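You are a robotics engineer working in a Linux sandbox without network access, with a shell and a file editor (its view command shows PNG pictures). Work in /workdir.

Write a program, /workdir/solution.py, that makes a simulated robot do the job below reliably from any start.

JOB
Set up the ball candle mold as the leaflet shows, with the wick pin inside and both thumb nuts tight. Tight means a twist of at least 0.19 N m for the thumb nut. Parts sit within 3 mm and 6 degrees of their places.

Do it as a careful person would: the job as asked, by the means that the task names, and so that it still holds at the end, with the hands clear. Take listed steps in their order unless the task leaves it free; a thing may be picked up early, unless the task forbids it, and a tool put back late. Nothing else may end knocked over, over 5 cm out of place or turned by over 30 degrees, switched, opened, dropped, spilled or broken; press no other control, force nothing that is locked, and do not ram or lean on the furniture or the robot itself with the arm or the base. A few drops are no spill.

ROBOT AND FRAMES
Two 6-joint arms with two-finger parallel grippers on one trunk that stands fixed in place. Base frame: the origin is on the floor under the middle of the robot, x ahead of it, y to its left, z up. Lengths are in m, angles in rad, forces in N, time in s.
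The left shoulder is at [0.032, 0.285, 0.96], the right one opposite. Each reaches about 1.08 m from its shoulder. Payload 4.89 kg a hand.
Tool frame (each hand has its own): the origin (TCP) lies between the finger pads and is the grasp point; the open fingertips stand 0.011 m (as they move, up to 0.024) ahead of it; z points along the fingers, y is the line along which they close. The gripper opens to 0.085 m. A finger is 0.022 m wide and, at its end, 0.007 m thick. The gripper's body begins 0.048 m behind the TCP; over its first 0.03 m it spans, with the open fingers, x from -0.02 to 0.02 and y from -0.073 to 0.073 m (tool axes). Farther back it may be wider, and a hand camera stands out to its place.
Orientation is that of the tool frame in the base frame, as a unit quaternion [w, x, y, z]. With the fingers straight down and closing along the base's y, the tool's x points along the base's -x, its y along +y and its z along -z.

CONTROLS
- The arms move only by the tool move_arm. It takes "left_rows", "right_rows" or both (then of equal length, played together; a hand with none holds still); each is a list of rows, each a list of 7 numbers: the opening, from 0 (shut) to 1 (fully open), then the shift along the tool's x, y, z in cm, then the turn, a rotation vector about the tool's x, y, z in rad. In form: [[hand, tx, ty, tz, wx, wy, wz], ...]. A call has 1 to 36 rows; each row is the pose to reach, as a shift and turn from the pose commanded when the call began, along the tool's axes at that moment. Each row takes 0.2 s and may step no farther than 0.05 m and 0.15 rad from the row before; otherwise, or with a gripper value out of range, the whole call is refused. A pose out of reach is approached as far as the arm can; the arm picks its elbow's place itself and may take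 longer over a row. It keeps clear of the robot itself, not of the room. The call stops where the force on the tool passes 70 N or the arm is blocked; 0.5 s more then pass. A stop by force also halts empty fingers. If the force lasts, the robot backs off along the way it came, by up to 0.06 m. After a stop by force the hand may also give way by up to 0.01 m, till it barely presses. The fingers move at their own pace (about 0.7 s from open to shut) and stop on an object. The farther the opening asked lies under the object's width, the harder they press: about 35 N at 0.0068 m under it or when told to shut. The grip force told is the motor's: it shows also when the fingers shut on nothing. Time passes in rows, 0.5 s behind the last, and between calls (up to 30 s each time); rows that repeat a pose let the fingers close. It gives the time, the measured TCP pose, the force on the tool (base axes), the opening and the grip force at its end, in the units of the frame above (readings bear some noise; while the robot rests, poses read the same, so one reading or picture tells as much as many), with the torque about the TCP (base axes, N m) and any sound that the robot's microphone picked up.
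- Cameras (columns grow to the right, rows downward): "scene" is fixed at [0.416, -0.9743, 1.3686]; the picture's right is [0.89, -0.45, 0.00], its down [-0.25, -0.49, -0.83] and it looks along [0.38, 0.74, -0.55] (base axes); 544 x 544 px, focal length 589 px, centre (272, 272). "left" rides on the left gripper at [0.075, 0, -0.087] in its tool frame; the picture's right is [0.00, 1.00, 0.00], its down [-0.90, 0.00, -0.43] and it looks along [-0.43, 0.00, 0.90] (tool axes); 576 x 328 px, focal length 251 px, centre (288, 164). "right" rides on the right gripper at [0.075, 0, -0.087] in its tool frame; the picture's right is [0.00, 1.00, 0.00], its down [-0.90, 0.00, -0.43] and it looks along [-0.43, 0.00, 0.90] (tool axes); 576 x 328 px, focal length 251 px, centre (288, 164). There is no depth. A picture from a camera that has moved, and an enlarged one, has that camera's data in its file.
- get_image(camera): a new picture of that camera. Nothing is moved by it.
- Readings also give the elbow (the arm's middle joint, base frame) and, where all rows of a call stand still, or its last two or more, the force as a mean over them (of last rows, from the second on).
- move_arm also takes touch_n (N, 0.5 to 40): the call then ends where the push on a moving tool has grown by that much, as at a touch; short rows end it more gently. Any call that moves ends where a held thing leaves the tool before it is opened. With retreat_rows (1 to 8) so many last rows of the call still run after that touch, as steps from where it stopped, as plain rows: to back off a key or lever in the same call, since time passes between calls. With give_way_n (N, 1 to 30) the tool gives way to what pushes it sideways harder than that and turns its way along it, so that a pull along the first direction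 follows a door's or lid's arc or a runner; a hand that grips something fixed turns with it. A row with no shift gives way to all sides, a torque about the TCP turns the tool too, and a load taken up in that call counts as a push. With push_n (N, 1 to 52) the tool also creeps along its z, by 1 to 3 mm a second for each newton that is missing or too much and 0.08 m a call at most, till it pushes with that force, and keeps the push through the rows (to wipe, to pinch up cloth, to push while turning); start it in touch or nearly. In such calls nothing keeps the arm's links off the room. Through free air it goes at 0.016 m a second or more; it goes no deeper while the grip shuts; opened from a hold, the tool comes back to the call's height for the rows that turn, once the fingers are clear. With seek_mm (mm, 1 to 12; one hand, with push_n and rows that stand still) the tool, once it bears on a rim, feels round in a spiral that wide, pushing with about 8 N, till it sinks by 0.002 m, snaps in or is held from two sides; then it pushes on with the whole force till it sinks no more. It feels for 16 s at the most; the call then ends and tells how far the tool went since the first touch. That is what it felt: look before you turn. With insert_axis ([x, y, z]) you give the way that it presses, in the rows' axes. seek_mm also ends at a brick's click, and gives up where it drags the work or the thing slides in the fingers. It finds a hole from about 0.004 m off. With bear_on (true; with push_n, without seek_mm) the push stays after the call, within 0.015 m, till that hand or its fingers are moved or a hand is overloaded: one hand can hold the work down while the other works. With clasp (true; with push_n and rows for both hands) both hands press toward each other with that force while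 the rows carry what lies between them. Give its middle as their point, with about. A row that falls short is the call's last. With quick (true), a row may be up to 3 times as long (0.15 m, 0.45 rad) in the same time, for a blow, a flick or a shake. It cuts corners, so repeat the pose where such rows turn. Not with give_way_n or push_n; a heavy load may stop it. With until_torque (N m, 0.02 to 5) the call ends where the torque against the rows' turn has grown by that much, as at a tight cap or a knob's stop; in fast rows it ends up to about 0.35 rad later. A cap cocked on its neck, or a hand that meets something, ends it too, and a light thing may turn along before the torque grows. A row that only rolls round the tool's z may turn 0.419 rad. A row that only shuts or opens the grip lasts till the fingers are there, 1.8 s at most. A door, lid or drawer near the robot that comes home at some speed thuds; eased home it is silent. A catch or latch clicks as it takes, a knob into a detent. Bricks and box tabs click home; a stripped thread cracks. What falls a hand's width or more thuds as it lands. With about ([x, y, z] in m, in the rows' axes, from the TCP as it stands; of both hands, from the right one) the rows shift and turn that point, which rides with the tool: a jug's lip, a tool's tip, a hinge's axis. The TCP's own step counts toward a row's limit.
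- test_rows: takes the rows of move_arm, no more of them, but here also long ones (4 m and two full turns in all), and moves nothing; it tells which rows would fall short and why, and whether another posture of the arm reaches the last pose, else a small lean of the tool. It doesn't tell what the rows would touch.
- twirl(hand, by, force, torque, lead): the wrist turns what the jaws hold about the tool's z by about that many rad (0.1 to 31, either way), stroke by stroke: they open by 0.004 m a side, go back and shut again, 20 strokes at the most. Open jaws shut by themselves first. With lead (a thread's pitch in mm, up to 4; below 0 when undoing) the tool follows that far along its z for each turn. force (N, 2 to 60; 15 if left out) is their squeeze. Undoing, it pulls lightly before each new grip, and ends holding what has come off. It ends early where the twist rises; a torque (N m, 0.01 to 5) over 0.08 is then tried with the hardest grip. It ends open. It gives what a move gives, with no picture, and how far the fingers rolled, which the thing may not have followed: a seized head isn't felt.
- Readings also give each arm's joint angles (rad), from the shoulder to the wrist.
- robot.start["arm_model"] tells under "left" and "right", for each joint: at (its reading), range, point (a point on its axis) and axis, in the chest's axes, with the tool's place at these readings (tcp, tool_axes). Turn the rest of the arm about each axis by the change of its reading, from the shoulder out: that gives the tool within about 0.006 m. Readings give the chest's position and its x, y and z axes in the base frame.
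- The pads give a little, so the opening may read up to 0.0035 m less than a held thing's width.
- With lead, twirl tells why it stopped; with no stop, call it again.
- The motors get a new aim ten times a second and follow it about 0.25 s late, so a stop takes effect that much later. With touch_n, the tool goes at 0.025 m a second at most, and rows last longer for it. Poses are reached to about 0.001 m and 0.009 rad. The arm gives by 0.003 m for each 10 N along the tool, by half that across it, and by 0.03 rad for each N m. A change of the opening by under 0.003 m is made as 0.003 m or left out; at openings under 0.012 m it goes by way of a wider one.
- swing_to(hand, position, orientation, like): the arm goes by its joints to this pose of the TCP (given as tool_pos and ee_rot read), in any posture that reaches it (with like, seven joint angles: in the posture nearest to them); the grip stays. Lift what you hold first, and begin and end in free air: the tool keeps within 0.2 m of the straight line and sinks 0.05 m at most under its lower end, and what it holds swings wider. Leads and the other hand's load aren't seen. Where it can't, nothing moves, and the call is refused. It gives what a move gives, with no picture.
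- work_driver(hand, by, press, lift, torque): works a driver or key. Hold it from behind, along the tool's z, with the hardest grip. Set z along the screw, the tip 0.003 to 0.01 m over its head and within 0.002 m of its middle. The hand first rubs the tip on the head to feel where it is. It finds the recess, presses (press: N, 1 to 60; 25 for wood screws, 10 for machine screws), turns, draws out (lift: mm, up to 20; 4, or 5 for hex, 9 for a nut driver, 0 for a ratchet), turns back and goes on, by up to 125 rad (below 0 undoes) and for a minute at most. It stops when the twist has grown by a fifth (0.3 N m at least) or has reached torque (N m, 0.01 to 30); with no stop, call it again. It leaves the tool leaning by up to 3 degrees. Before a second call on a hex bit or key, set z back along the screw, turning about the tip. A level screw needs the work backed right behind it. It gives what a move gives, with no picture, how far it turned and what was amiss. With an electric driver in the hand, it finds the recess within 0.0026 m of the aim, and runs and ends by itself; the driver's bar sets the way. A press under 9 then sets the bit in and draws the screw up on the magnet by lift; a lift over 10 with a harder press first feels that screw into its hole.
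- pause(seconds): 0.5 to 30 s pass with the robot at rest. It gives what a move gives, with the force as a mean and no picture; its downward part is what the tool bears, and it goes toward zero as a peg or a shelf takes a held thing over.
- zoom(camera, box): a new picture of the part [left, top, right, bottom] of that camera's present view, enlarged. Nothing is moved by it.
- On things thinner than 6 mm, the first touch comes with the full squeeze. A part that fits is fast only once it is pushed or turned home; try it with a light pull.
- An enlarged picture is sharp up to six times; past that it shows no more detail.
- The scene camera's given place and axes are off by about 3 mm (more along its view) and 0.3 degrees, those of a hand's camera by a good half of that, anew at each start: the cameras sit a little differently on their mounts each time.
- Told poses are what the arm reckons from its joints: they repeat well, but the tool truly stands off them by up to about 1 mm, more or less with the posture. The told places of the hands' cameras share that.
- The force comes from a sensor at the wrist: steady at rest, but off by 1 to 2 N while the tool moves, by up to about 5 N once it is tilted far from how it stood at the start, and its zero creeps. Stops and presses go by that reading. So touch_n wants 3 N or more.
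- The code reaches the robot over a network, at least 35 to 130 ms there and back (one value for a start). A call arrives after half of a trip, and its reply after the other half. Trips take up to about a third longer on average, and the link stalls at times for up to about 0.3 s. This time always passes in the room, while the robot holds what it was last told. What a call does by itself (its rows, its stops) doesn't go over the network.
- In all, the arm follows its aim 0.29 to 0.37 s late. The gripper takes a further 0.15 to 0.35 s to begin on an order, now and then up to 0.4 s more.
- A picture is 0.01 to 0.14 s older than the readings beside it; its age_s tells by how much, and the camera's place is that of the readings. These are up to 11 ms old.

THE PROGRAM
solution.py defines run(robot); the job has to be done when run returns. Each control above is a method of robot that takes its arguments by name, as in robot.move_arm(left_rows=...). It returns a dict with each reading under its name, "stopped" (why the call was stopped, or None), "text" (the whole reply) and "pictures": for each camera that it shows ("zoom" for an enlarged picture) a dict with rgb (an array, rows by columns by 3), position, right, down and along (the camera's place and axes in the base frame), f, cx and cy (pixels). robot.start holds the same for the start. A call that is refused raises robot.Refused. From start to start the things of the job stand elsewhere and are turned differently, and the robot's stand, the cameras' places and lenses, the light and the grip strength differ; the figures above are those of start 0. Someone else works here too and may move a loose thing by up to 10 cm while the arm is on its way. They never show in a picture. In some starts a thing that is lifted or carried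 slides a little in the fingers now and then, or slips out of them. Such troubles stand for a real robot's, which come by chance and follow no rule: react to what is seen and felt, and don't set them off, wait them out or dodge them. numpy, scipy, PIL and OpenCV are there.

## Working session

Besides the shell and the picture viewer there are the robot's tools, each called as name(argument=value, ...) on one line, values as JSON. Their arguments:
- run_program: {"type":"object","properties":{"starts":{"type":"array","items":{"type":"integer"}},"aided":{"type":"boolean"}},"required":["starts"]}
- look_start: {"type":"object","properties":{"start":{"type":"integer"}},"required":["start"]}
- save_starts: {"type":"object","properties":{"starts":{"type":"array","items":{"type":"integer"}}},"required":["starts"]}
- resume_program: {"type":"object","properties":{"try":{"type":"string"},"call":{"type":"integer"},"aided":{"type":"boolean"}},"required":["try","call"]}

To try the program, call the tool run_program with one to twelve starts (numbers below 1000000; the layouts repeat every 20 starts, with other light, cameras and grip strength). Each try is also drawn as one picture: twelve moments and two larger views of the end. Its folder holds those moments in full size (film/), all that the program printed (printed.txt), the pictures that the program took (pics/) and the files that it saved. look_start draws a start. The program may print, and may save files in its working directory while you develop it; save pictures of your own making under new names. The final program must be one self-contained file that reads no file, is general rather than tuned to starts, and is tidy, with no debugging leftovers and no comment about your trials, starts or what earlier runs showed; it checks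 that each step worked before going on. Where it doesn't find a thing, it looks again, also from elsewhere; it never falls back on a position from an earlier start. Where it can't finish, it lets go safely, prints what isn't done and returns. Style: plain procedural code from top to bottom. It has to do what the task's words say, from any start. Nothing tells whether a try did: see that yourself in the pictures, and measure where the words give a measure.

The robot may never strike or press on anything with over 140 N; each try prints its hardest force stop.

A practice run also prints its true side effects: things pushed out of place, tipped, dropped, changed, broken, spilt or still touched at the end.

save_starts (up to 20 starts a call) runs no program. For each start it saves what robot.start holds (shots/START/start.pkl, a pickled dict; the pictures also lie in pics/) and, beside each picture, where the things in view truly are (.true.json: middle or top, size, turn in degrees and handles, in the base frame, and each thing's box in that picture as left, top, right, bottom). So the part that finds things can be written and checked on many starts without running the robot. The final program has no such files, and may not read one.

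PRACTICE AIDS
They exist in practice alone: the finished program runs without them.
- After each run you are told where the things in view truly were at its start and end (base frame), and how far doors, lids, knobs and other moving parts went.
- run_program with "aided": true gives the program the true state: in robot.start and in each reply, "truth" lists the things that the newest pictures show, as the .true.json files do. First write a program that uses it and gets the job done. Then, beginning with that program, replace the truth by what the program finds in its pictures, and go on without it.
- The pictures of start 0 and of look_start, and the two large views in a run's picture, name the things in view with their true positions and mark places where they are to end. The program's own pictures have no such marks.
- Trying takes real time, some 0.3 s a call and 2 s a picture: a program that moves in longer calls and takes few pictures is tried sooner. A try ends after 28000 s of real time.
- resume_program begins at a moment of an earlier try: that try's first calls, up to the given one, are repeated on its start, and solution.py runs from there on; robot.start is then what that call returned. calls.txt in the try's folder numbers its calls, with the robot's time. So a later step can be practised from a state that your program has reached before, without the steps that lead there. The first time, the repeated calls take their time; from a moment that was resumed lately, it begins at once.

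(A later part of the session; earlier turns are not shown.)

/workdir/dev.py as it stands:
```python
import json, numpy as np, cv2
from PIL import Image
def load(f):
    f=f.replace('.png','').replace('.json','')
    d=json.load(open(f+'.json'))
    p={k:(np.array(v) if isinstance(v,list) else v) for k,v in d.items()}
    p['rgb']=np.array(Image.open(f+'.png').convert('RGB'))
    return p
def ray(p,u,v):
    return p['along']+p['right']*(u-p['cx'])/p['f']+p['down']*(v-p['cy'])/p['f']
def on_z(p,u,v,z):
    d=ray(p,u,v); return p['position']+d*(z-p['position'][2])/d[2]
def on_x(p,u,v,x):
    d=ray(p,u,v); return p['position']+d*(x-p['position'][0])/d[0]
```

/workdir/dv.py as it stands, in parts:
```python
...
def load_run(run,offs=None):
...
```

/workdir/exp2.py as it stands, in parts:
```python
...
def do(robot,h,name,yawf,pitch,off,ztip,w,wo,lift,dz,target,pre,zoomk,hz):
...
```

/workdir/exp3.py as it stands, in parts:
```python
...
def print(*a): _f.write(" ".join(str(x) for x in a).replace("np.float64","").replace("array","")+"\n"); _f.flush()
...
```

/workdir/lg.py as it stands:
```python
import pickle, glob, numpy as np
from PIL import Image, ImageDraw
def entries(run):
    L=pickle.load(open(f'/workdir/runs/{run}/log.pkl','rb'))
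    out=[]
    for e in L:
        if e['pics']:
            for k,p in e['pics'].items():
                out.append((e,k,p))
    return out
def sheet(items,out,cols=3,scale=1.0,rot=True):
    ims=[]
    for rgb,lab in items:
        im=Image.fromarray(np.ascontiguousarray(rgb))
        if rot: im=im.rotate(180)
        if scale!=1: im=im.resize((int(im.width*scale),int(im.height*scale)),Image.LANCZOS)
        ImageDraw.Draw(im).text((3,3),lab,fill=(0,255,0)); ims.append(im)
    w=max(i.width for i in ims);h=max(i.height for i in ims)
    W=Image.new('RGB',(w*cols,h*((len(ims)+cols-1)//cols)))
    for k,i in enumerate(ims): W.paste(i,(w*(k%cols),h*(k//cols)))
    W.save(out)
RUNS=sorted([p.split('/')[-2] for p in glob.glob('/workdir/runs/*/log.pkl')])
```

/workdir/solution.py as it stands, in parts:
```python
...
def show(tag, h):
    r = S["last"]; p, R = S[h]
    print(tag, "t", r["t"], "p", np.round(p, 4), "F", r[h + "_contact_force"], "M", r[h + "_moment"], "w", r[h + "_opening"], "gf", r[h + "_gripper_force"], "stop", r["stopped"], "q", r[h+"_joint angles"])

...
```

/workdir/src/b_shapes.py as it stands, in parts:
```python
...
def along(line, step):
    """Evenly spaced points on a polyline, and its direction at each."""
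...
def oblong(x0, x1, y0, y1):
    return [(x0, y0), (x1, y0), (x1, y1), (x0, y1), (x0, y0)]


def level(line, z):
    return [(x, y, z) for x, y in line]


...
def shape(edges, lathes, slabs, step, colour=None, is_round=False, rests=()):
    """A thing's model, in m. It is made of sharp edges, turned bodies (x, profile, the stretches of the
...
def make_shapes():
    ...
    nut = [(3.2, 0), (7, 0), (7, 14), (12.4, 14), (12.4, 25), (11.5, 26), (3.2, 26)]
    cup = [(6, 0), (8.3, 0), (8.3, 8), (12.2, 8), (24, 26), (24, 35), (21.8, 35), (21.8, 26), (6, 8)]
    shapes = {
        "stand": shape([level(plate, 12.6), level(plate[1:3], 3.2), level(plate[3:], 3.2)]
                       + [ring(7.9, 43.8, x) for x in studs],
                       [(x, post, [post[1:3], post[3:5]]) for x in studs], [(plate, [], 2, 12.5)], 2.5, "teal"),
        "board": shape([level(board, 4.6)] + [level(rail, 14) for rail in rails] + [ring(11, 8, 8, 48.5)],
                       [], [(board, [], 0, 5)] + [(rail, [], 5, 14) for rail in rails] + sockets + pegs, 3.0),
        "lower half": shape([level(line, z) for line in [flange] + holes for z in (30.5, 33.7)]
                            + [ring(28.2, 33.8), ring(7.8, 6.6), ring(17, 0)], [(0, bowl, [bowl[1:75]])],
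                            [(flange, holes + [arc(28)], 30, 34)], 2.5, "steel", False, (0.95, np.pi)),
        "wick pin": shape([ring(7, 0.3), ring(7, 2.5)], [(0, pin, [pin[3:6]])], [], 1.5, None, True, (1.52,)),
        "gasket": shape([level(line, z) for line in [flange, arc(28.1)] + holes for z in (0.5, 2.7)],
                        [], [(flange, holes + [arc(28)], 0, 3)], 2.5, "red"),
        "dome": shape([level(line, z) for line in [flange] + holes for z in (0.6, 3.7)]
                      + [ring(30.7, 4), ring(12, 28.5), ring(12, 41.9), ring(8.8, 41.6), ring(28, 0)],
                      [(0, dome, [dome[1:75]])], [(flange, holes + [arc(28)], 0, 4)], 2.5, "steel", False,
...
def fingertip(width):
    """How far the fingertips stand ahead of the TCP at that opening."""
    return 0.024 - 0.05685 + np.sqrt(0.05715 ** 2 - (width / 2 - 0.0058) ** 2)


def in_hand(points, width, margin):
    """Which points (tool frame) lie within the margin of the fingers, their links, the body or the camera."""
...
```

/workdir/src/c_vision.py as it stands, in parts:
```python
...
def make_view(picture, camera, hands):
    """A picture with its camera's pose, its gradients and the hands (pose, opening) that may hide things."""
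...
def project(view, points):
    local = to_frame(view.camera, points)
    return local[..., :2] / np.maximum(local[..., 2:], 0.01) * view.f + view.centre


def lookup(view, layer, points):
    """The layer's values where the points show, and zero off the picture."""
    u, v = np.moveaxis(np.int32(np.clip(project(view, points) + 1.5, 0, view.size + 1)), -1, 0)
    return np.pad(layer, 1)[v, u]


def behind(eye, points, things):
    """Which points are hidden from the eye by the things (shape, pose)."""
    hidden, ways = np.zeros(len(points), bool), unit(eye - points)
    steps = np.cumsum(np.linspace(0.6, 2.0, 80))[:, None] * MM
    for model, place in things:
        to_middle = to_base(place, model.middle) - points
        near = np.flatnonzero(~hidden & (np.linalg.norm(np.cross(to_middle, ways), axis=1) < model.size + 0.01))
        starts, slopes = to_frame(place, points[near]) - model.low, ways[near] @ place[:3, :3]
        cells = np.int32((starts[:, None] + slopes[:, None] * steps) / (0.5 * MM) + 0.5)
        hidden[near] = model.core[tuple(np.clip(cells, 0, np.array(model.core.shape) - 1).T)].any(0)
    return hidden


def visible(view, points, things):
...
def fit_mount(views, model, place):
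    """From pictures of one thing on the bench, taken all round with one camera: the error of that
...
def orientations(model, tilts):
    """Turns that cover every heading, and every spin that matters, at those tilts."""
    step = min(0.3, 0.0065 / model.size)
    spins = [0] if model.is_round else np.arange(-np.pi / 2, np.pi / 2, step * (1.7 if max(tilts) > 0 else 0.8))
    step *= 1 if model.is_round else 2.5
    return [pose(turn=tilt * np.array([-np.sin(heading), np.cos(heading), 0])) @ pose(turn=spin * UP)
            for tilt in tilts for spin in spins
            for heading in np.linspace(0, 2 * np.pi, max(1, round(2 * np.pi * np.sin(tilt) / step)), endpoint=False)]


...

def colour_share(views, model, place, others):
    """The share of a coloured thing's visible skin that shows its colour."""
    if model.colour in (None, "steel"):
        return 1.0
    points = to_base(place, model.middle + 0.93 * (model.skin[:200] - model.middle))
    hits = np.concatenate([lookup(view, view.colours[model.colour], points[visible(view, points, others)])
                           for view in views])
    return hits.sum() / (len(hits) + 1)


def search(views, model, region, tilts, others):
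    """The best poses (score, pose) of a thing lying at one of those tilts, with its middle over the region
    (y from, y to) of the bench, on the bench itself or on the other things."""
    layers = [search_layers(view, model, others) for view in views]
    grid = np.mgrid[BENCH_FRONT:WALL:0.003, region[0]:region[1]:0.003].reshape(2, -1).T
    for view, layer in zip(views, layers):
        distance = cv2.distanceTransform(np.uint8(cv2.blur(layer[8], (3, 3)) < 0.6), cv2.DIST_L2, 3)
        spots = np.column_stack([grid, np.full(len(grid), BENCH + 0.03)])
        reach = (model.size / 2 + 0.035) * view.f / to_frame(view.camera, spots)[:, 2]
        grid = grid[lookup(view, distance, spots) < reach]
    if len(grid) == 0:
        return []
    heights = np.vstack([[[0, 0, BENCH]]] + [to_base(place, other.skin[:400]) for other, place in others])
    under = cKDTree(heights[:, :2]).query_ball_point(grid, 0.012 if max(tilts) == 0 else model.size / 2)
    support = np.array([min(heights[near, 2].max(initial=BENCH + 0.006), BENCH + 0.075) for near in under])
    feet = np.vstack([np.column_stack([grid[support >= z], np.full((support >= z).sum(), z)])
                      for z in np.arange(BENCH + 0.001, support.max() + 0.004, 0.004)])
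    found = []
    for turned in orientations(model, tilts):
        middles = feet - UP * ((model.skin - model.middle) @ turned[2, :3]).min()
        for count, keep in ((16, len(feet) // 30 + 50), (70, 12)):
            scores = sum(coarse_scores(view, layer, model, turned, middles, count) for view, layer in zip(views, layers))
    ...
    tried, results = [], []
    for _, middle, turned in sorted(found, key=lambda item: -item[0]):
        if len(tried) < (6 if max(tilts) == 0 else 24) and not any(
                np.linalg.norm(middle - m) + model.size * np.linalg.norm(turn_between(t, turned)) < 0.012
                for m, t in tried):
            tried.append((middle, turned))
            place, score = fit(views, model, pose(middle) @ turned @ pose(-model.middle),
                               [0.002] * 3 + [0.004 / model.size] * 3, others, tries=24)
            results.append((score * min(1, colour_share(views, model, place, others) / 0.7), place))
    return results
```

```bash
cd /workdir && df -h . | tail -1; grep -H -E "grip red|pulled" runs/010_*/out.txt | cut -c1-170; cat > t12.py <<'E'
import json,glob,pickle,numpy as np
for s in range(20):
    T={}
    for c in ['scene','left','right']:
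        for t in json.load(open(f'shots/{s}/pics/000_{c}.true.json'))['things']: T[t['name']]=t
    print(s,T['red gasket']['centre'],T['red gasket']['yaw'],T['parts board']['centre'][:2],T['mold stand']['centre'][:2],[n for n in T if n not in('red gasket','parts board','mold stand','lower mold half','domed mold half','thumb nut','wick pin','yellow pouring cup')])
L=pickle.load(open('runs/010_start2/log.pkl','rb'))
e=[e for e in L if e['pics']][3]; print({k:v for k,v in list(e['pics'].values())[0].items() if k!='rgb'}); print(e['r']); print(L[5]['r'])
E
python t12.py; ls runs/010_start2/pics | head -5
```

```text
/dev/vda        252G  2.1G   80G   3% /
runs/010_start10/out.txt:pulled 0.05462765824966519 [ 0.892 -0.032  0.74 ] 83.99999999999999 [ 0.861 -0.028  0.74 ] 104.0
runs/010_start10/out.txt:grip red gasket 89.8 [ 0.7837 -0.235   0.7753] [0.0, -0.2, 0.3] 0.0201 37.7 
runs/010_start12/out.txt:grip red gasket 72.4 [ 0.7632 -0.2201  0.7762] [0.1, 0.3, -0.4] 0.02 40.7 
runs/010_start13/out.txt:pulled 0.022519820624372314 [ 0.838 -0.026  0.74 ] 58.00000000000001 [ 0.825 -0.027  0.74 ] 65.0
runs/010_start13/out.txt:grip red gasket 90.3 [ 0.8101 -0.2338  0.7758] [0.4, 0.2, 1.2] 0.0198 42.1 
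runs/010_start14/out.txt:grip red gasket 76.8 [ 0.8047 -0.249   0.7756] [0.9, -0.1, 0.6] 0.0199 37.4 
runs/010_start14/out.txt:grip red gasket 92.2 [ 0.7915 -0.2016  0.7941] [0.2, -0.3, -0.3] 0.0 30.3 
runs/010_start14/out.txt:grip red gasket 105.8 [ 0.7914 -0.2016  0.7943] [-0.4, 0.6, 0.3] 0.0 29.2 
runs/010_start2/out.txt:pulled 0.024704497416660903 [ 0.852 -0.015  0.74 ] 83.0 [ 0.839 -0.016  0.74 ] 92.0
runs/010_start2/out.txt:grip red gasket 90.7 [ 0.8201 -0.2351  0.7751] [0.5, -0.4, 0.4] 0.02 24.5 
runs/010_start3/out.txt:grip red gasket 80.3 [ 0.7576 -0.2533  0.775 ] [0.4, -0.6, -0.6] 0.0202 27.7 
runs/010_start4/out.txt:pulled 0.012062574665723733 [ 0.874 -0.036  0.74 ] 106.0 [ 0.868 -0.035  0.74 ] 109.0
runs/010_start4/out.txt:grip red gasket 92.4 [ 0.7955 -0.2434  0.7757] [-0.2, 0.3, 0.6] 0.0199 20.9 
runs/010_start4/out.txt:grip red gasket 108.8 [ 0.7927 -0.2416  0.776 ] [0.2, -0.1, 1.1] 0.0199 20.2 
runs/010_start5/out.txt:grip red gasket 77.7 [ 0.7924 -0.2362  0.7751] [-0.2, 0.4, 0.7] 0.0199 27.0 
runs/010_start6/out.txt:grip red gasket 75.9 [ 0.7708 -0.2379  0.7762] [-0.7, -0.4, 0.5] 0.02 41.8 
runs/010_start7/out.txt:pulled 0.07033564433165104 [ 0.89  -0.031  0.74 ] 61.999999999999986 [ 0.85  -0.035  0.74 ] 88.0
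runs/010_start7/out.txt:grip red gasket 93.0 [ 0.7953 -0.2429  0.7758] [-0.4, 0.4, 0.4] 0.02 43.0 
runs/010_start8/out.txt:pulled 0.008402586831722625 [ 0.849 -0.015  0.74 ] 97.0 [ 0.845 -0.014  0.74 ] 99.0
runs/010_start8/out.txt:grip red gasket 84.3 [ 0.7804 -0.2193  0.7754] [-0.7, -0.6, 1.1] 0.02 33.1 
runs/010_start9/out.txt:pulled 0.006833772118563425 [ 0.843 -0.016  0.74 ] 92.0 [ 0.84  -0.016  0.74 ] 93.0
runs/010_start9/out.txt:grip red gasket 82.8 [ 0.7764 -0.2268  0.7756] [0.2, 0.3, 0.8] 0.02 40.3 
0 [0.866, -0.25, 0.755] 0.0 [0.866, -0.22] [0.839, -0.018] ['wick bar']
1 [0.858, -0.232, 0.755] 1.0 [0.857, -0.202] [0.813, -0.027] ['wick bar', 'leaflet']
2 [0.877, -0.235, 0.755] 0.0 [0.877, -0.206] [0.852, -0.015] ['wick bar', 'leaflet']
000_left.json
000_left.png
000_right.json
000_right.png
000_scene.jsonTraceback (most recent call last):
  File "/workdir/t12.py", line 6, in <module>
    print(s,T['red gasket']['centre'],T['red gasket']['yaw'],T['parts board']['centre'][:2],T['mold stand']['centre'][:2],[n for n in T if n not in('red gasket','parts board','mold stand','lower mold half','domed mold half','thumb nut','wick pin','yellow pouring cup')])
                                                             ~^^^^^^^^^^^^^^^
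KeyError: 'parts board'
```

```bash
cd /workdir && cat > t12.py <<'E'
import json,glob,pickle,numpy as np
for s in range(20):
    T={}
    for c in ['scene','left','right']:
        for t in json.load(open(f'shots/{s}/pics/000_{c}.true.json'))['things']: T[t['name']]=t
    print(s,T['red gasket']['centre'][:2],T['red gasket']['yaw'],T['mold stand']['centre'][:2],{k:v for k,v in T.get('leaflet',{}).items() if k in('centre','size','yaw')})
L=pickle.load(open('runs/010_start2/log.pkl','rb'))
e=[e for e in L if e['pics']][3]; print({k:v for k,v in list(e['pics'].values())[0].items() if k!='rgb'}); print(e['r']); print(L[5]['r'])
from dv import *
ims=[]
for run in ('011_start15','011_start18'):
  for v in load_run(run):
    if v.tag=='home':
        im=np.uint8(v.rgb).copy()
        for y,c in ((-0.308,(0,255,0)),(-0.33,(255,0,0))):
            for u in project(v,np.array([[0.735+0.13*t,y,0.74+0.265*t] for t in np.linspace(0,1,20)])): cv2.circle(im,(int(u[0]),int(u[1])),1,c,-1)
        ims.append((im,run+v.hand))
sheet(ims,'pics/a.png',2)
E
python t12.py
```

```text
0 [0.866, -0.25] 0.0 [0.839, -0.018] {}
1 [0.858, -0.232] 1.0 [0.813, -0.027] {'centre': [0.841, -0.515, 0.873], 'size': [0.42, 0.193, 0.265], 'yaw': -90.0}
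2 [0.877, -0.235] 0.0 [0.852, -0.015] {'centre': [0.844, -0.516, 0.873], 'size': [0.42, 0.193, 0.265], 'yaw': -89.0}
3 [0.814, -0.252] 1.0 [0.817, -0.045] {}
4 [0.852, -0.243] 0.0 [0.874, -0.036] {'centre': [0.852, -0.525, 0.873], 'size': [0.42, 0.193, 0.265], 'yaw': -85.0}
5 [0.849, -0.232] 4.0 [0.826, -0.029] {'centre': [0.851, -0.524, 0.873], 'size': [0.42, 0.193, 0.265], 'yaw': -84.0}
6 [0.827, -0.238] 0.0 [0.805, -0.041] {}
7 [0.852, -0.243] 0.0 [0.89, -0.031] {'centre': [0.862, -0.519, 0.873], 'size': [0.42, 0.193, 0.265], 'yaw': -92.0}
8 [0.837, -0.218] 1.0 [0.849, -0.015] {'centre': [0.838, -0.526, 0.873], 'size': [0.42, 0.193, 0.265], 'yaw': -90.0}
9 [0.833, -0.226] 2.0 [0.843, -0.016] {}
10 [0.84, -0.234] 1.0 [0.892, -0.032] {'centre': [0.843, -0.526, 0.873], 'size': [0.42, 0.193, 0.265], 'yaw': -83.0}
11 [0.88, -0.253] 3.0 [0.89, -0.037] {'centre': [0.847, -0.534, 0.873], 'size': [0.42, 0.193, 0.265], 'yaw': -91.0}
12 [0.819, -0.227] -7.0 [0.814, -0.019] {'centre': [0.853, -0.531, 0.873], 'size': [0.42, 0.193, 0.265], 'yaw': -86.0}
13 [0.866, -0.235] -1.0 [0.838, -0.026] {'centre': [0.84, -0.522, 0.873], 'size': [0.42, 0.193, 0.265], 'yaw': -96.0}
14 [0.861, -0.247] 2.0 [0.824, -0.041] {'centre': [0.871, -0.522, 0.873], 'size': [0.42, 0.193, 0.265], 'yaw': -91.0}
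15 [0.867, -0.248] -1.0 [0.812, -0.044] {'centre': [0.837, -0.526, 0.873], 'size': [0.42, 0.193, 0.265], 'yaw': -87.0}
16 [0.855, -0.241] 2.0 [0.877, -0.03] {}
17 [0.856, -0.238] 1.0 [0.858, -0.025] {'centre': [0.836, -0.536, 0.873], 'size': [0.42, 0.193, 0.265], 'yaw': -91.0}
18 [0.86, -0.247] -1.0 [0.821, -0.036] {'centre': [0.84, -0.521, 0.873], 'size': [0.42, 0.193, 0.265], 'yaw': -89.0}
19 [0.852, -0.243] 0.0 [0.844, -0.023] {'centre': [0.839, -0.523, 0.873], 'size': [0.42, 0.193, 0.265], 'yaw': -93.0}
{'position': array([0.7195, 0.0274, 0.9837]), 'right': array([0.3434, 0.9392, 0.0025]), 'down': array([ 0.8026, -0.2948,  0.5186]), 'along': array([ 0.4878, -0.1761, -0.855 ]), 'f': 427.3, 'cx': 288.2, 'cy': 167.1, 'age_s': 0.073}
{'stopped': None, '1.70 times; it has an f, cx and cy of its own': ''}
{'stopped': None, '1.70 times; it has an f, cx and cy of its own': ''}
```

View /workdir/pics/a.png

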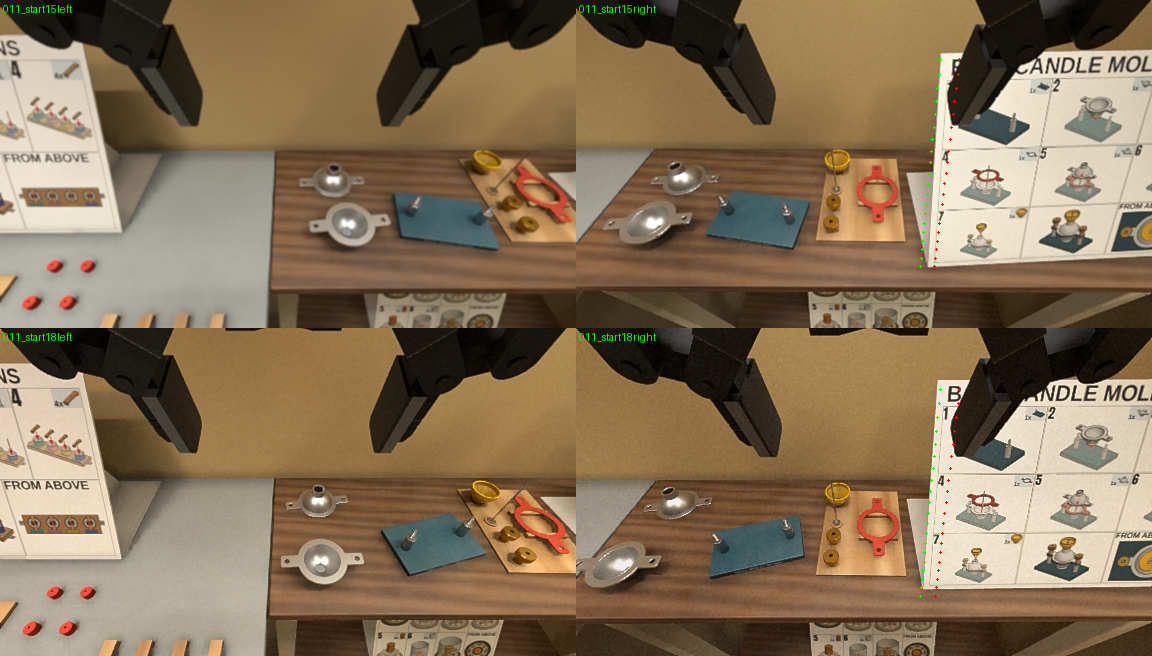

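```bash
cd /workdir && cat > t12.py <<'E'
from dv import *
for s in range(0,20,2):
    r=pickle.load(open(f'shots/{s}/start.pkl','rb')); print(s,r['chest position'],np.round(r['chest axes'][0],3),r['left_tool_pos'],r['right_tool_pos'])
print([k for k in r])
ims=[]
for run in RUNS:
  V=[v for v in load_run(run) if v.tag in('home','survey') and v.hand=='right'] if run[:3] in('011','010') else []
  for v in V[:1]:
        im=np.uint8(v.rgb).copy()
        for x in (0.70,0.996):
            for u in project(v,np.array([[x,t,0.74] for t in np.linspace(-0.3,0.24,19)])): cv2.circle(im,(int(u[0]),int(u[1])),2,(0,255,0),-1)
        ims.append((im[:,90:490],run))
sheet(ims[::2],'pics/a.png',5,0.62)
E
python t12.py
```

```text
0 [-0.0001, -0.0002, 0.9602] [1. 0. 0.] [0.5287, 0.1864, 1.049] [0.524, -0.2003, 0.9929]
2 [0.0001, 0.0, 0.96] [1. 0. 0.] [0.5305, 0.1807, 1.0388] [0.5973, -0.2161, 1.0385]
4 [0.0, 0.0002, 0.9601] [1. 0. 0.] [0.5322, 0.177, 0.9929] [0.5986, -0.3116, 1.0742]
6 [0.0001, -0.0001, 0.96] [1. 0. 0.] [0.6799, 0.2782, 1.0354] [0.5601, -0.219, 1.0624]
8 [-0.0, -0.0, 0.9599] [1. 0. 0.] [0.6214, 0.1782, 1.0875] [0.6844, -0.3781, 0.9994]
10 [-0.0001, 0.0, 0.96] [1. 0. 0.] [0.6039, 0.2713, 1.0384] [0.6647, -0.3583, 0.9902]
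12 [0.0002, 0.0, 0.9598] [1. 0. 0.] [0.6825, 0.2282, 1.0231] [0.6625, -0.3352, 1.056]
14 [-0.0001, 0.0, 0.9601] [1. 0. 0.] [0.5156, 0.2204, 1.0857] [0.6919, -0.3472, 0.9945]
16 [0.0002, 0.0, 0.9601] [1. 0. 0.] [0.6243, 0.2024, 1.0309] [0.5199, -0.2088, 1.0396]
18 [-0.0001, 0.0002, 0.9602] [1. 0. 0.] [0.6875, 0.1955, 1.003] [0.5207, -0.3159, 1.0068]
['stopped', 'text', 't', 'left_tool_pos', 'left_ee_rot', 'left_contact_force', 'left_moment', 'left_opening', 'left_gripper_force', 'left_joint angles', 'left_elbow', 'right_tool_pos', 'right_ee_rot', 'right_contact_force', 'right_moment', 'right_opening', 'right_gripper_force', 'right_joint angles', 'right_elbow', 'chest position', 'chest axes', 'head pan, tilt', 'pictures', 'arm_model']
```

View /workdir/pics/a.png

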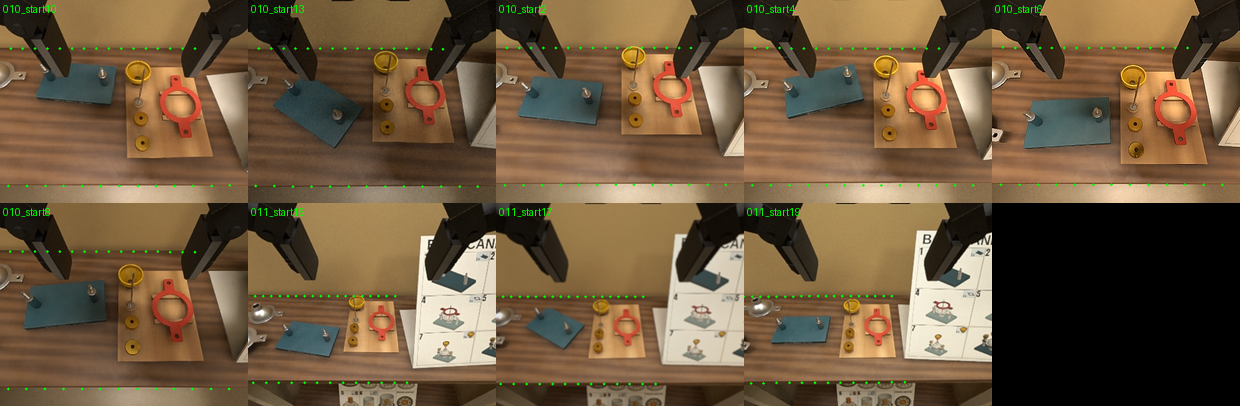

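```bash
cd /workdir && grep -h -i -E "roll|twist" runs/00[6-8]_start0/printed.txt runs/012_start0/printed.txt | cut -c1-420 | head -8; head -5 runs/010_start2/calls.txt | cut -c1-200; ls runs/010_start2/pics | tail -4; grep -h "stopped in" runs/00*/printed.txt | sed 's/.*stopped in/stopped in/' | cut -c1-200 | sed 's/[0-9]\+/N/g' | sort | uniq -c | sort -rn | head -5
```

```text
    ['t: 190.6', 'fingers rolled: 16.755', 'strokes: 6']
    ['t: 255.0', 'fingers rolled: 15.708', 'strokes: 6']
twirl t 293.4 p [ 0.8455 -0.073   0.8367] F [0.6, -1.3, -0.5] M [0.19, 0.09, 0.01] w 0.0381 gf 0.0 stop the twist at the wrist rose to the torque asked for q [0.262, 1.042, 0.0, 0.777, 1.826, 1.578, 0.314]
    ['t: 293.4', 'fingers rolled: 4.398', 'strokes: 4', 'stopped: the twist at the wrist rose to the torque asked for']
1 1.3 s move_arm
2 3.3 s move_arm
3 3.4 s get_image
4 5.0 s move_arm
5 5.1 s zoom
196_zoom.json
196_zoom.png
202_zoom.json
202_zoom.png
      3 stopped in row N (left hand): the force on the tool changed by as muc
      2 stopped in row N (right hand): the held thing left the tool; the commanded pose is now the measured one
      2 stopped in row N (right hand): the held thing left the tool; the comma
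      2 stopped in row N (right hand): the force on the tool changed by as much as was asked; the commanded pose now lies on the row's line, as far along as the tool got q [N.N, N.N, N.N, N.N, N.N, N.
      2 stopped in row N (right hand): the force on the tool changed by as mu
```

```bash
cd /workdir && mkdir -p old && mv t[0-9]*.py old/ && cat > src/a_head.py <<'E'
"""Sets up the ball candle mold: lower half, wick pin, gasket, dome, two thumb nuts, pouring cup.

Parts are found by fitting their outlines to the hand cameras' pictures. Each is measured again in
the hand, lowered by touch and checked in its place; one that has moved or fallen is sought anew.
Poses are 4 x 4 matrices in the base frame. A part's own z axis points up as it sits in the mold.
"""
from types import SimpleNamespace

import cv2
import numpy as np
from scipy import ndimage
from scipy.spatial import cKDTree
from scipy.spatial.transform import Rotation

MM = 0.001
UP = np.array([0.0, 0.0, 1.0])
BENCH, BENCH_FRONT, WALL = 0.74, 0.70, 0.996
REGIONS = [(-0.05, 0.25), (-0.33, -0.03)]  # the bench's halves, from y to y
SIDES = {"left": 1, "right": -1}
OPEN = 0.085
STUD, PIN_TIP = 0.055, 0.125  # from the middle of the stand's foot
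TWIST = 0.27  # N m
SURE, FAIR = 0.5, 0.33  # shares of a thing's edges that a picture has to show

# The leaflet's order. For each part: its seat along and above the stand, the height over the seat at
# which it first meets something, and the thing that centres it.
SEATS = {"lower half": (0, 0.014, 0.018, "stand"), "wick pin": (0, 0.017, 0.004, "lower half"),
         "gasket": (0, 0.048, 0.014, "stand"), "dome": (0, 0.051, 0.011, "stand"),
         "first nut": (STUD, 0.061, 0.001, "stand"), "second nut": (-STUD, 0.061, 0.001, "stand"),
         "cup": (0, 0.085, 0.008, "dome")}
PARTS, NUTS = list(SEATS), ["first nut", "second nut"]

RNG = np.random.default_rng(0)
ARMS, SHAPES, THINGS = {}, {}, {}  # each arm's state, each thing's model and its pose as last seen


class Setback(Exception):
    """A step has gone wrong: time to look again and go on from what is there."""


# ---------------------------------------------------------------- poses

def pose(position=(0, 0, 0), turn=(0, 0, 0)):
    """The pose with that position and that rotation vector; many of either give many poses."""
    position, turn = np.broadcast_arrays(np.array(position, float), np.array(turn, float))
    result = np.zeros(turn.shape[:-1] + (4, 4)) + np.eye(4)
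    result[..., :3, :3] = Rotation.from_rotvec(turn.reshape(-1, 3).copy()).as_matrix().reshape(turn.shape + (3,))
    result[..., :3, 3] = position
    return result


def spin(angle):
    return pose(turn=np.multiply.outer(angle, UP))


def pointing(position, heading, lean):
    """The tool's pose with its fingers down, leaning by that angle toward that heading."""
    return pose(position) @ spin(heading) @ pose(turn=np.multiply.outer(np.pi - lean, [0, 1, 0]))


def moved(old, shift=(0, 0, 0), turn=(0, 0, 0)):
    """A pose shifted, and turned about its own origin, along the base axes."""
    result = pose(shift, turn) @ old
    result[..., :3, 3] = old[..., :3, 3] + shift
    return result


def to_base(frame, points):
    return points @ frame[:3, :3].T + frame[:3, 3]


def to_frame(frame, points):
    return (points - frame[:3, 3]) @ frame[:3, :3]


def unit(vectors):
    return vectors / (np.linalg.norm(vectors, axis=-1, keepdims=True) + 1e-12)


def turn_between(a, b):
    """The rotation vector, in base axes, that takes pose a to pose b."""
    return Rotation.from_matrix(b[:3, :3] @ a[:3, :3].T).as_rotvec()


def apart(a, b):
    """The distance and the angle between two poses."""
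    return np.linalg.norm(b[:3, 3] - a[:3, 3]), np.linalg.norm(turn_between(a, b))


def tilt_of(frame):
    return float(np.arccos(np.clip(frame[2, 2], -1, 1)))
E
cat > src/d_arms.py <<'E'


# ---------------------------------------------------------------- what the arms can reach

def posture(hand, tools):
    """For tool poses: how far the arm is stretched, how far its last joint is rolled, and where the
    innermost joint of its wrist is."""
    shoulder, way = np.array([0.06, 0.42 * SIDES[hand], 0.96]), tools[..., :3, 2]
    x, y, _ = np.moveaxis(tools[..., :3, 3] - 0.242 * way - shoulder, -1, 0)
    heading = np.arctan2(y, x) + SIDES[hand] * np.arcsin(0.1333 / np.hypot(x, y))
    link = unit(np.cross(np.stack([-np.sin(heading), np.cos(heading), 0 * heading], -1), way))
    joint = tools[..., :3, 3] - 0.242 * way + 0.0997 * link
    roll = np.arctan2(-(link * tools[..., :3, 1]).sum(-1), (link * tools[..., :3, 0]).sum(-1))
    return np.sqrt(((joint - shoulder) ** 2).sum(-1) - 0.1333 ** 2), roll, joint


def room_gap(points):
    """How far points are from the bench, the wall, the leaflet and the next table with its things."""
    x, y, z = np.moveaxis(points, -1, 0)
    before = 0.44 * (z - BENCH) - 0.9 * (x - 0.715)
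    blocks = [[y + 0.303, before, -before - 0.063, z - 1.005], [y + 0.335, before, z - 1.005],
              [0.28 - y, z - 0.8], [0.4 - y, 0.72 - x, z - 1.02]]
    return np.minimum.reduce([z - BENCH, WALL - x] + [np.maximum.reduce(sides) for sides in blocks])


def hand_balls(hand, tools, width):
    """Centres and radii of balls that cover fingers, knuckles, camera, body and wrist."""
    out = width / 2 + 0.007
    balls = np.array([(x, y, fingertip(width) - 0.002, 0) for x in (-0.011, 0.011) for y in (-out, out)]
                     + [(0, y, -0.07, 0.022) for y in (-0.05, 0.05)]
                     + [(0.08, 0, -0.1, 0.028), (-0.04, 0, -0.1, 0.024), (0, 0, -0.13, 0.045), (0, 0, -0.242, 0.062)])
    centres = balls[:, :3] @ np.swapaxes(tools[..., :3, :3], -1, -2) + tools[..., None, :3, 3]
    return np.concatenate([centres, posture(hand, tools)[2][..., None, :]], -2), np.append(balls[:, 3], 0.065)


def strain(hand, tools, width, reach=0.808):
    """How awkward the tool poses are for the arm: infinite out of reach or against the room or the other hand."""
    stretch, roll, _ = posture(hand, tools)
    centres, radii = hand_balls(hand, tools, width)
    gaps = room_gap(centres) - radii
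    other = "left" if hand == "right" else "right"
    for centre, radius in zip(*hand_balls(other, ARMS[other].tool, OPEN)):
        gaps[..., -3:] = np.minimum(gaps[..., -3:], np.linalg.norm(centres[..., -3:, :] - centre, axis=-1) - radius - 0.1)
    cost = (np.maximum(stretch - 0.76, 0) / 0.05) ** 2 + 0.03 * roll ** 2 + np.exp(-gaps[..., 4:].min(-1).clip(0) / 0.006)
    return np.where((stretch < reach) & (np.abs(roll) < 2.95) & (gaps.min(-1) > 0), cost, np.inf)


def skins(without=()):
    """Points all over the known things."""
    return np.vstack([[[0, 0, 0]]] + [to_base(place, SHAPES[name].skin) for name, place in THINGS.items()
                                      if name not in without])


def collides(tool, width, points, margin):
    return in_hand(to_frame(tool, points), width, margin).any()


# ---------------------------------------------------------------- moving the arms

def note(reply):
    """Keeps the arms' readings."""
    for hand, arm in ARMS.items():
        if hand + "_ee_rot" in reply:
            turn = Rotation.from_quat(np.roll(reply[hand + "_ee_rot"], -1)).as_rotvec()
            arm.tool, arm.width = pose(arm.offset + reply[hand + "_tool_pos"], turn), reply[hand + "_opening"]
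    return reply


def follow(robot, hand, path, step=0.04, **options):
    """Moves the tool through the poses, with the fingers as last asked. Tells whether something stopped it."""
    arm = ARMS[hand]
    poses = [arm.tool]
    for end in path:
        start = poses[-1]
        shift, turn = end[:3, 3] - start[:3, 3], turn_between(start, end)
        count = int(max(np.linalg.norm(shift) / step, np.linalg.norm(turn) / 0.135)) + 1
        poses += [moved(start, shift * k / count, turn * k / count) for k in range(1, count + 1)]
    for first in range(0, len(poses) - 1, 20):
        rows = [[arm.opening / OPEN, *(100 * local[:3, 3]), *turn_between(np.eye(4), local)]
                for local in np.linalg.inv(poses[first]) @ np.array(poses[first + 1:first + 21])]
        stopped = note(robot.move_arm(**{hand + "_rows": np.round(rows, 5).tolist()}, **options))["stopped"]
        if arm.load and (arm.width < 0.6 * arm.grip.width or "left the tool" in (stopped or "")):
            name, arm.load = arm.load, None
            THINGS[name] = arm.tool @ arm.held
            raise Setback(f"the {name} has slipped out of the fingers")
        if stopped:
            return True
    return False


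def set_fingers(robot, hand, opening):
    ARMS[hand].opening = opening
    follow(robot, hand, [ARMS[hand].tool])


def settle(robot, hand, target):
    """Brings the tool to a near pose within half a millimetre; tiny tilts free joints that stick."""
    arm = ARMS[hand]
    if follow(robot, hand, [target], 0.005, touch_n=8):
        raise Setback("the hand has met something")
    for attempt in range(6):
        shift, turn = target[:3, 3] - arm.tool[:3, 3], turn_between(arm.tool, target)
        if np.linalg.norm(shift * [1, 1, 0.3]) < (0.5 + 0.05 * attempt) * MM and np.linalg.norm(turn) < 0.009:
            return
        follow(robot, hand, [moved(arm.tool, 0.7 * shift, 0.5 * turn + RNG.uniform(-0.003, 0.003, 3) * [1, 1, 0])])


def glide(hand, start, end, bulge):
    """Tool poses from one to the other, bulging out on the way, with the last joint rolling the way it can."""
    rolls = posture(hand, np.array([start, end]))[1]
    swing = abs(rolls[1] - rolls[0]) + np.linalg.norm(end[:3, 2] - start[:3, 2])
    share = np.linspace(0, 1, int(max(apart(start, end)[0] / 0.015, swing / 0.1)) + 3)[:, None]
    tools = pose(start[:3, 3] + share * (end - start)[:3, 3] + np.sin(np.pi * share) * bulge)
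    way = unit(start[:3, 2] + share * (end - start)[:3, 2])
    side = unit(np.cross(way, [-1, 0, 0]))
    tools[:, :3, :3] = np.stack([np.cross(side, way), side, way], -1)
    return tools @ spin(rolls[0] + share[:, 0] * (rolls[1] - rolls[0]) - posture(hand, tools)[1])


def travel(robot, hand, end, opening=None):
    """Goes straight up, across and straight down to the pose, by the shortest such way that clears everything."""
    arm = ARMS[hand]
    points = skins([arm.load])
    tree, width = cKDTree(points), arm.width if opening is None else opening
    load = to_base(arm.held, SHAPES[arm.load].skin) if arm.load else None

    def blocked(tool):
        if arm.load and (room_gap(to_base(tool, load)).min() < 0.008 or to_base(tool, load)[:, 0].mean() < BENCH_FRONT + 0.02
                         or tree.query(to_base(tool, load), distance_upper_bound=0.009)[0].min() < 1):
            return True
        return collides(tool, width, points, 0.007)

    bulges = np.array([(0, 0, 0), (-0.03, 0, 0), (-0.06, 0, 0), (0, 0.04, 0), (0, -0.04, 0), (-0.04, 0.08, 0)])
    ways = [(rise, bulge) for rise in np.arange(0, 0.24, 0.008) for bulge in bulges]
    for rise, bulge in sorted(ways, key=lambda way: way[0] + np.linalg.norm(way[1])):
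        height = min(arm.tool[2, 3], end[2, 3]) + rise
        path = glide(hand, *[moved(tool, UP * max(0, height - tool[2, 3])) for tool in (arm.tool, end)], bulge)
        if np.isfinite(strain(hand, path[1:], width, 0.816)).all() and not any(map(blocked, path)):
            break
    else:
        raise Setback("there is no clear way for the hand")
    if path[0, 2, 3] > arm.tool[2, 3] + 0.002 and follow(robot, hand, path[:1], 0.01):
        raise Setback("the hand is held back")
    arm.opening = arm.opening if opening is None else opening
    if follow(robot, hand, path[1:]) or apart(arm.tool, path[-1])[0] > 0.01:
        raise Setback("the hand has not arrived")
    settle(robot, hand, end) if arm.load else follow(robot, hand, [end], 0.01)


def home(hand):
    """Where a hand waits: clear of the bench, with all of it in view."""
    return moved(pointing((0.68, 0.22 * SIDES[hand], 1.07), 0, 0.32), turn=(-0.4 * SIDES[hand], 0, 0))


def at_home(hand):
    distance, angle = apart(ARMS[hand].tool, home(hand))
    return distance < 0.01 and angle < 0.05


def go_home(robot, hand):
    if not at_home(hand):
        travel(robot, hand, home(hand), OPEN)
E
cat > src/e_sight.py <<'E'


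# ---------------------------------------------------------------- keeping track of the things

def camera_of(picture):
    return np.vstack([np.column_stack([picture[key] for key in ("right", "down", "along", "position")]), [0, 0, 0, 1]])


def look(robot, hand, points):
    """An enlarged view of the points and a little round them from that hand's camera."""
    arm = ARMS[hand]
    lens = SimpleNamespace(camera=arm.tool @ arm.lens, f=arm.f, centre=arm.frame / 2)
    pixels = project(lens, points[:, None] + 0.012 * np.vstack([np.eye(3), -np.eye(3)])).reshape(-1, 2)
    low, high = np.clip([pixels.min(0), pixels.max(0)], 0, arm.frame)
    box = arm.frame * max(((high - low) / arm.frame).max(), 1 / 6)
    corner = np.clip((low + high - box) / 2, 0, arm.frame - box)
    picture = robot.zoom(camera=hand, box=np.append(corner, corner + box).round(1).tolist())["pictures"]["zoom"]
    camera = moved(camera_of(picture) @ arm.mount, arm.offset + arm.home_offset * at_home(hand))
    return make_view(picture, camera, [(other.tool, other.width) for other in ARMS.values()])


def look_at(robot, names):
    """Views of those things from both hands."""
    points = skins([name for name in THINGS if name not in names])[1::10]
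    return [look(robot, hand, points) for hand in ARMS]


def region_corners(region):
    return np.array([(x, y, BENCH + 0.02) for x in (BENCH_FRONT, WALL - 0.01) for y in region])


def others_than(name):
    return [(SHAPES[other], place) for other, place in THINGS.items() if other != name]


def refine(views, name, guess, slack=0.003):
    """The score and the pose of a thing that lies about as guessed. One that may as well stand upright does."""
    model, others, results = SHAPES[name], others_than(name), []
    on_bench, swing = name in ("stand", "board"), min(1.3 * slack / model.size, 0.15)
    if tilt_of(guess) < 0.2:
        upright = pose(guess[:3, 3]) @ spin(np.arctan2(guess[1, 0], guess[0, 0]))
        upright[2, 3] = BENCH if on_bench else upright[2, 3]
        place, score = fit(views, model, upright, [slack, slack, 1e-5 if on_bench else slack, 1e-4, 1e-4, swing], others)
        results.append((score, place))
    if not on_bench:
        place, score = fit(views, model, guess, [slack] * 3 + [swing] * 3, others)
        results.append((score * (0.92 if tilt_of(place) < 0.2 else 1), place))
    return max([(score * plausibility(views, model, place, others), place) for score, place in results] or [(0, guess)],
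               key=lambda result: result[0])


def seek(views, name, best):
    """Searches the views, by region, for a thing: upright, at rest on its side, then tilted anyhow. Keeps
    the best find if it will do."""
    model = SHAPES[name]
    anyhow = np.arange(0.3, np.pi, 0.3) if model.is_round else np.arange(0.2, 0.9, 0.2)
    for tilts in [[0]] + [model.rests, anyhow] * (name in PARTS):
        if best[0] < SURE and len(tilts):
            found = [find for region in views for find in search(views[region], model, region, tilts, others_than(name))]
            found = sorted(found, key=lambda find: -find[0])[:3]
            best = max([best] + [refine(sum(views.values(), []), name, place, 0.0015) for _, place in found],
                       key=lambda find: find[0])
    if best[0] > FAIR:
        THINGS[name] = best[1]


def update(views, names):
    """Finds those things again, where they were or else anywhere; one that isn't found is forgotten."""
    tracked = {name: refine(sum(views.values(), []), name, THINGS[name]) for name in names if name in THINGS}
    for name, (score, place) in tracked.items():
        THINGS[name] = place
        if score < SURE:
            del THINGS[name]
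    for name in names:
        if name not in THINGS:
            seek(views, name, tracked.get(name, (0, None)))


def look_elsewhere(robot, name):
    """Seeks a thing from close above each half of the bench in turn."""
    for hand, region in zip(ARMS, REGIONS):
        if name not in THINGS:
            views = []
            for x, heading in ((0.78, -0.7), (0.86, 0), (0.78, 0.7)):
                travel(robot, hand, pointing((x, np.mean(region), 0.98), heading, 0.1), OPEN)
                views.append(look(robot, hand, region_corners(region)))
            seek({region: views}, name, (0, None))
            go_home(robot, hand)
    if name not in THINGS:
        raise Setback(f"the {name} is nowhere to be seen")


def seat(name):
    """Where a part belongs on the stand as it now stands."""
    along_stand, height, _, base = SEATS[name]
    return pose(np.append(THINGS[base][:2, 3], BENCH + height)) @ pose(turn=turn_between(np.eye(4), THINGS["stand"])) \
        @ pose((along_stand, 0, 0))


def nearest_alike(name, place, goal):
    """Of the poses that look the same as the goal, the one nearest to the part's."""
    local = goal[:3, :3].T @ place[:3, :3]
    angle = np.arctan2(local[1, 0] - local[0, 1], local[0, 0] + local[1, 1])
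    return goal @ spin(angle if SHAPES[name].is_round else np.pi * np.round(angle / np.pi))


def is_seated(name, place, above=0.003):
    """Whether a part at that pose sits in its seat, or at most so far above it."""
    goal = nearest_alike(name, place, seat(name))
    x, y, z = to_frame(goal, place[:3, 3])
    return np.hypot(x, y) < 0.003 and -0.003 - 0.006 * (name in NUTS) < z < above and apart(goal, place)[1] < 0.1


def survey(robot, seated):
    """Looks over the bench from home. Takes the parts that were last seen seated, and gives those that are."""
    views = {region: [look(robot, hand, region_corners(region)) for hand in ARMS] for region in REGIONS}
    before = THINGS["stand"]
    update(views, ["stand"])
    try:
        look_elsewhere(robot, "stand")
    finally:
        THINGS["stand"] = nearest_alike("stand", before, THINGS.get("stand", before))
    for name in seated:
        THINGS[name] = THINGS["stand"] @ np.linalg.inv(before) @ THINGS[name]
    covered = [name for name in seated[:-1] if name != "wick pin" or NUTS[0] in seated]
    update(views, ["board"] + [name for name in PARTS if name not in covered])
    seated = []
    for name in PARTS:
        if name not in covered and not (name in THINGS and is_seated(name, THINGS[name])):
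            break
        seated.append(name)
    return seated


def calibrate(robot):
    """Finds the stand, and from views all round it how each camera sits and how the hands' frames differ."""
    update({region: [look(robot, hand, region_corners(region)) for hand in ARMS] for region in REGIONS}, ["stand"])
    look_elsewhere(robot, "stand")
    places, mounts = {}, {}
    for hand in ARMS:
        views = []
        for heading in (-0.9, 0, 0.9):
            travel(robot, hand, pointing((0.8, -0.03, 0.93), heading * SIDES[hand], 0), OPEN)
            views.append(look(robot, hand, skins()[1::10]))
        go_home(robot, hand)
        mounts[hand], places[hand], score = fit_mount(views, SHAPES["stand"], THINGS["stand"])
        if score < SURE:
            raise Setback("the views of the stand do not agree")
    stand = moved(places["right"], (places["left"] - places["right"])[:3, 3] / 2)
    for hand, arm in ARMS.items():
        arm.mount, arm.offset = mounts[hand], (stand - places[hand])[:3, 3]
        arm.tool = moved(arm.tool, arm.offset)
    for arm, view in zip(ARMS.values(), look_at(robot, ["stand"])):
        arm.home_offset = (stand - refine([view], "stand", stand)[1])[:3, 3]
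    THINGS["stand"] = stand @ spin(np.pi * (stand[1, 0] < 0))
E
cat > src/f_plan.py <<'E'


# ---------------------------------------------------------------- choosing how to hold a part and where to take it

def grips(name):
    """Where a part can be pinched: that point of it, the headings of the hand, the width there, the opening to
    come with, how far past the point the fingertips go, and how much less good than the best this is."""
    all_round, across = np.arange(24) * np.pi / 12, np.array([0, np.pi])
    flange = np.add.outer(across, np.radians([-50, -35, -18, 0, 18, 35, 50])).ravel()
    walls = [((0.0335 * np.sin(a), 0.0335 * np.cos(a), 0.0015), across - a, 0.011, 0.025, 0.004, 1.5) for a in flange]
    table = {"lower half": [((0, 0, 0.032), flange, 0.078, OPEN, 0.009, 0)],
             "wick pin": [((0, 0, z), all_round, 0.003, 0.025, 0.01, extra) for z, extra in ((0.065, 0), (0.04, 0.5))],
             "gasket": [((x, 0, 0.0015), across, 0.02, 0.034, 0.004, 0) for x in (-0.054, 0.054)] + walls[::2],
             "dome": [((0, 0, 0.038), all_round, 0.024, 0.04, 0.006, 0), ((0, 0, 0.002), flange, 0.078, OPEN, 0.004, 2)],
             "cup": [((0, 0, 0.03), all_round, 0.048, 0.062, 0.009, 0)]}
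    return [SimpleNamespace(point=np.array(point), headings=headings, width=width, opening=opening, depth=depth, extra=extra)
            for point, headings, width, opening, depth, extra
            in table.get(name, [((0, 0, 0.021), all_round, 0.025, 0.04, 0.0055, 0)])]


def grasps(grip, place):
    """Tool poses for that grip on a part at that place, some raised to keep off what lies below, and their costs."""
    leans = np.array([0, 0.13, 0.26, 0.42, 0.6, 0.78, 0.95])
    heading, lean, rise = (values.ravel() for values in np.meshgrid(
        grip.headings, np.append(leans, -leans[1:]), np.array([0, 1.5, 3, 4.5, 6.5, 8.5, 10.5, 12.5]) * MM))
    tools = place @ pointing(grip.point, heading, lean) @ pose(UP * (grip.depth - fingertip(grip.width)))
    shift = rise[:, None] * tools[:, 2, :3] * [1, 0, 1]
    good = (tools[:, 2, 2] < -0.55) & (np.abs(shift[:, 0]) < 0.0095) & (grip.depth + shift[:, 2] > -0.6 * MM)
    cost = grip.extra + 2 * lean ** 2 + 200 * rise + RNG.uniform(0, 0.1, len(lean))
    return (tools @ pose(shift))[good], cost[good]


def hand_fits(tool, grip, part, around):
    """Whether the hand can come down over the part, and shut on it, without touching anything else."""
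    return not (collides(moved(tool, UP * 1.5 * MM), grip.width, around, 1.5 * MM)
                or any(collides(moved(tool, UP * rise), grip.opening, points, 1.5 * MM)
                       for rise in (0.0015, 0.012, 0.024, 0.04, 0.06) for points in (part, around)))


def plan(name, goals, goal_costs, height, along=(), to_turn=False):
    """The easiest way to take a part to one of the goals, coming from that height over it, or None. The
    things named as along move with it; a part that is to be turned there is held along its axis."""
    place, skin, options = THINGS[name], SHAPES[name].skin, []
    hover = UP * (max(to_base(place, skin)[:, 2]) + 0.02)
    for hand in ARMS:
        for grip in grips(name):
            tools, costs = grasps(grip, place)
            lift = UP * np.maximum(hover[2] + fingertip(grip.width) - tools[:, 2:3, 3], 0.03)
            costs = costs + strain(hand, tools, grip.opening) + strain(hand, moved(tools, lift), grip.opening, 0.815)
            for k in np.flatnonzero(np.isfinite(costs)):
                options.append((costs[k], hand, grip, tools[k], lift[k]))
    best, around, staying = None, skins([name]), skins([name, *along])
    for cost, hand, grip, tool, lift in sorted(options, key=lambda option: option[0]):
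        if best and cost + goal_costs.min() > best.cost:
            break
        ends = goals @ np.linalg.inv(place) @ tool
        if ends[:, 2, 2].min() > (-0.9995 if to_turn else -0.55) or not hand_fits(tool, grip, to_base(place, skin), around):
            continue
        totals = cost + goal_costs + strain(hand, ends, grip.opening) + strain(hand, moved(ends, UP * height), grip.width, 0.813)
        totals[(ends[:, 2, 2] > -0.55) | to_turn & (np.abs(posture(hand, ends)[1] + 0.6) > 1.2)] = np.inf
        for k in np.argsort(totals)[:12]:
            if totals[k] < (best.cost if best else np.inf) and hand_fits(ends[k], grip, to_base(goals[k], skin), staying):
                best = SimpleNamespace(cost=totals[k], hand=hand, grip=grip, held=np.linalg.inv(tool) @ place,
                                       lift=lift, goal=goals[k])
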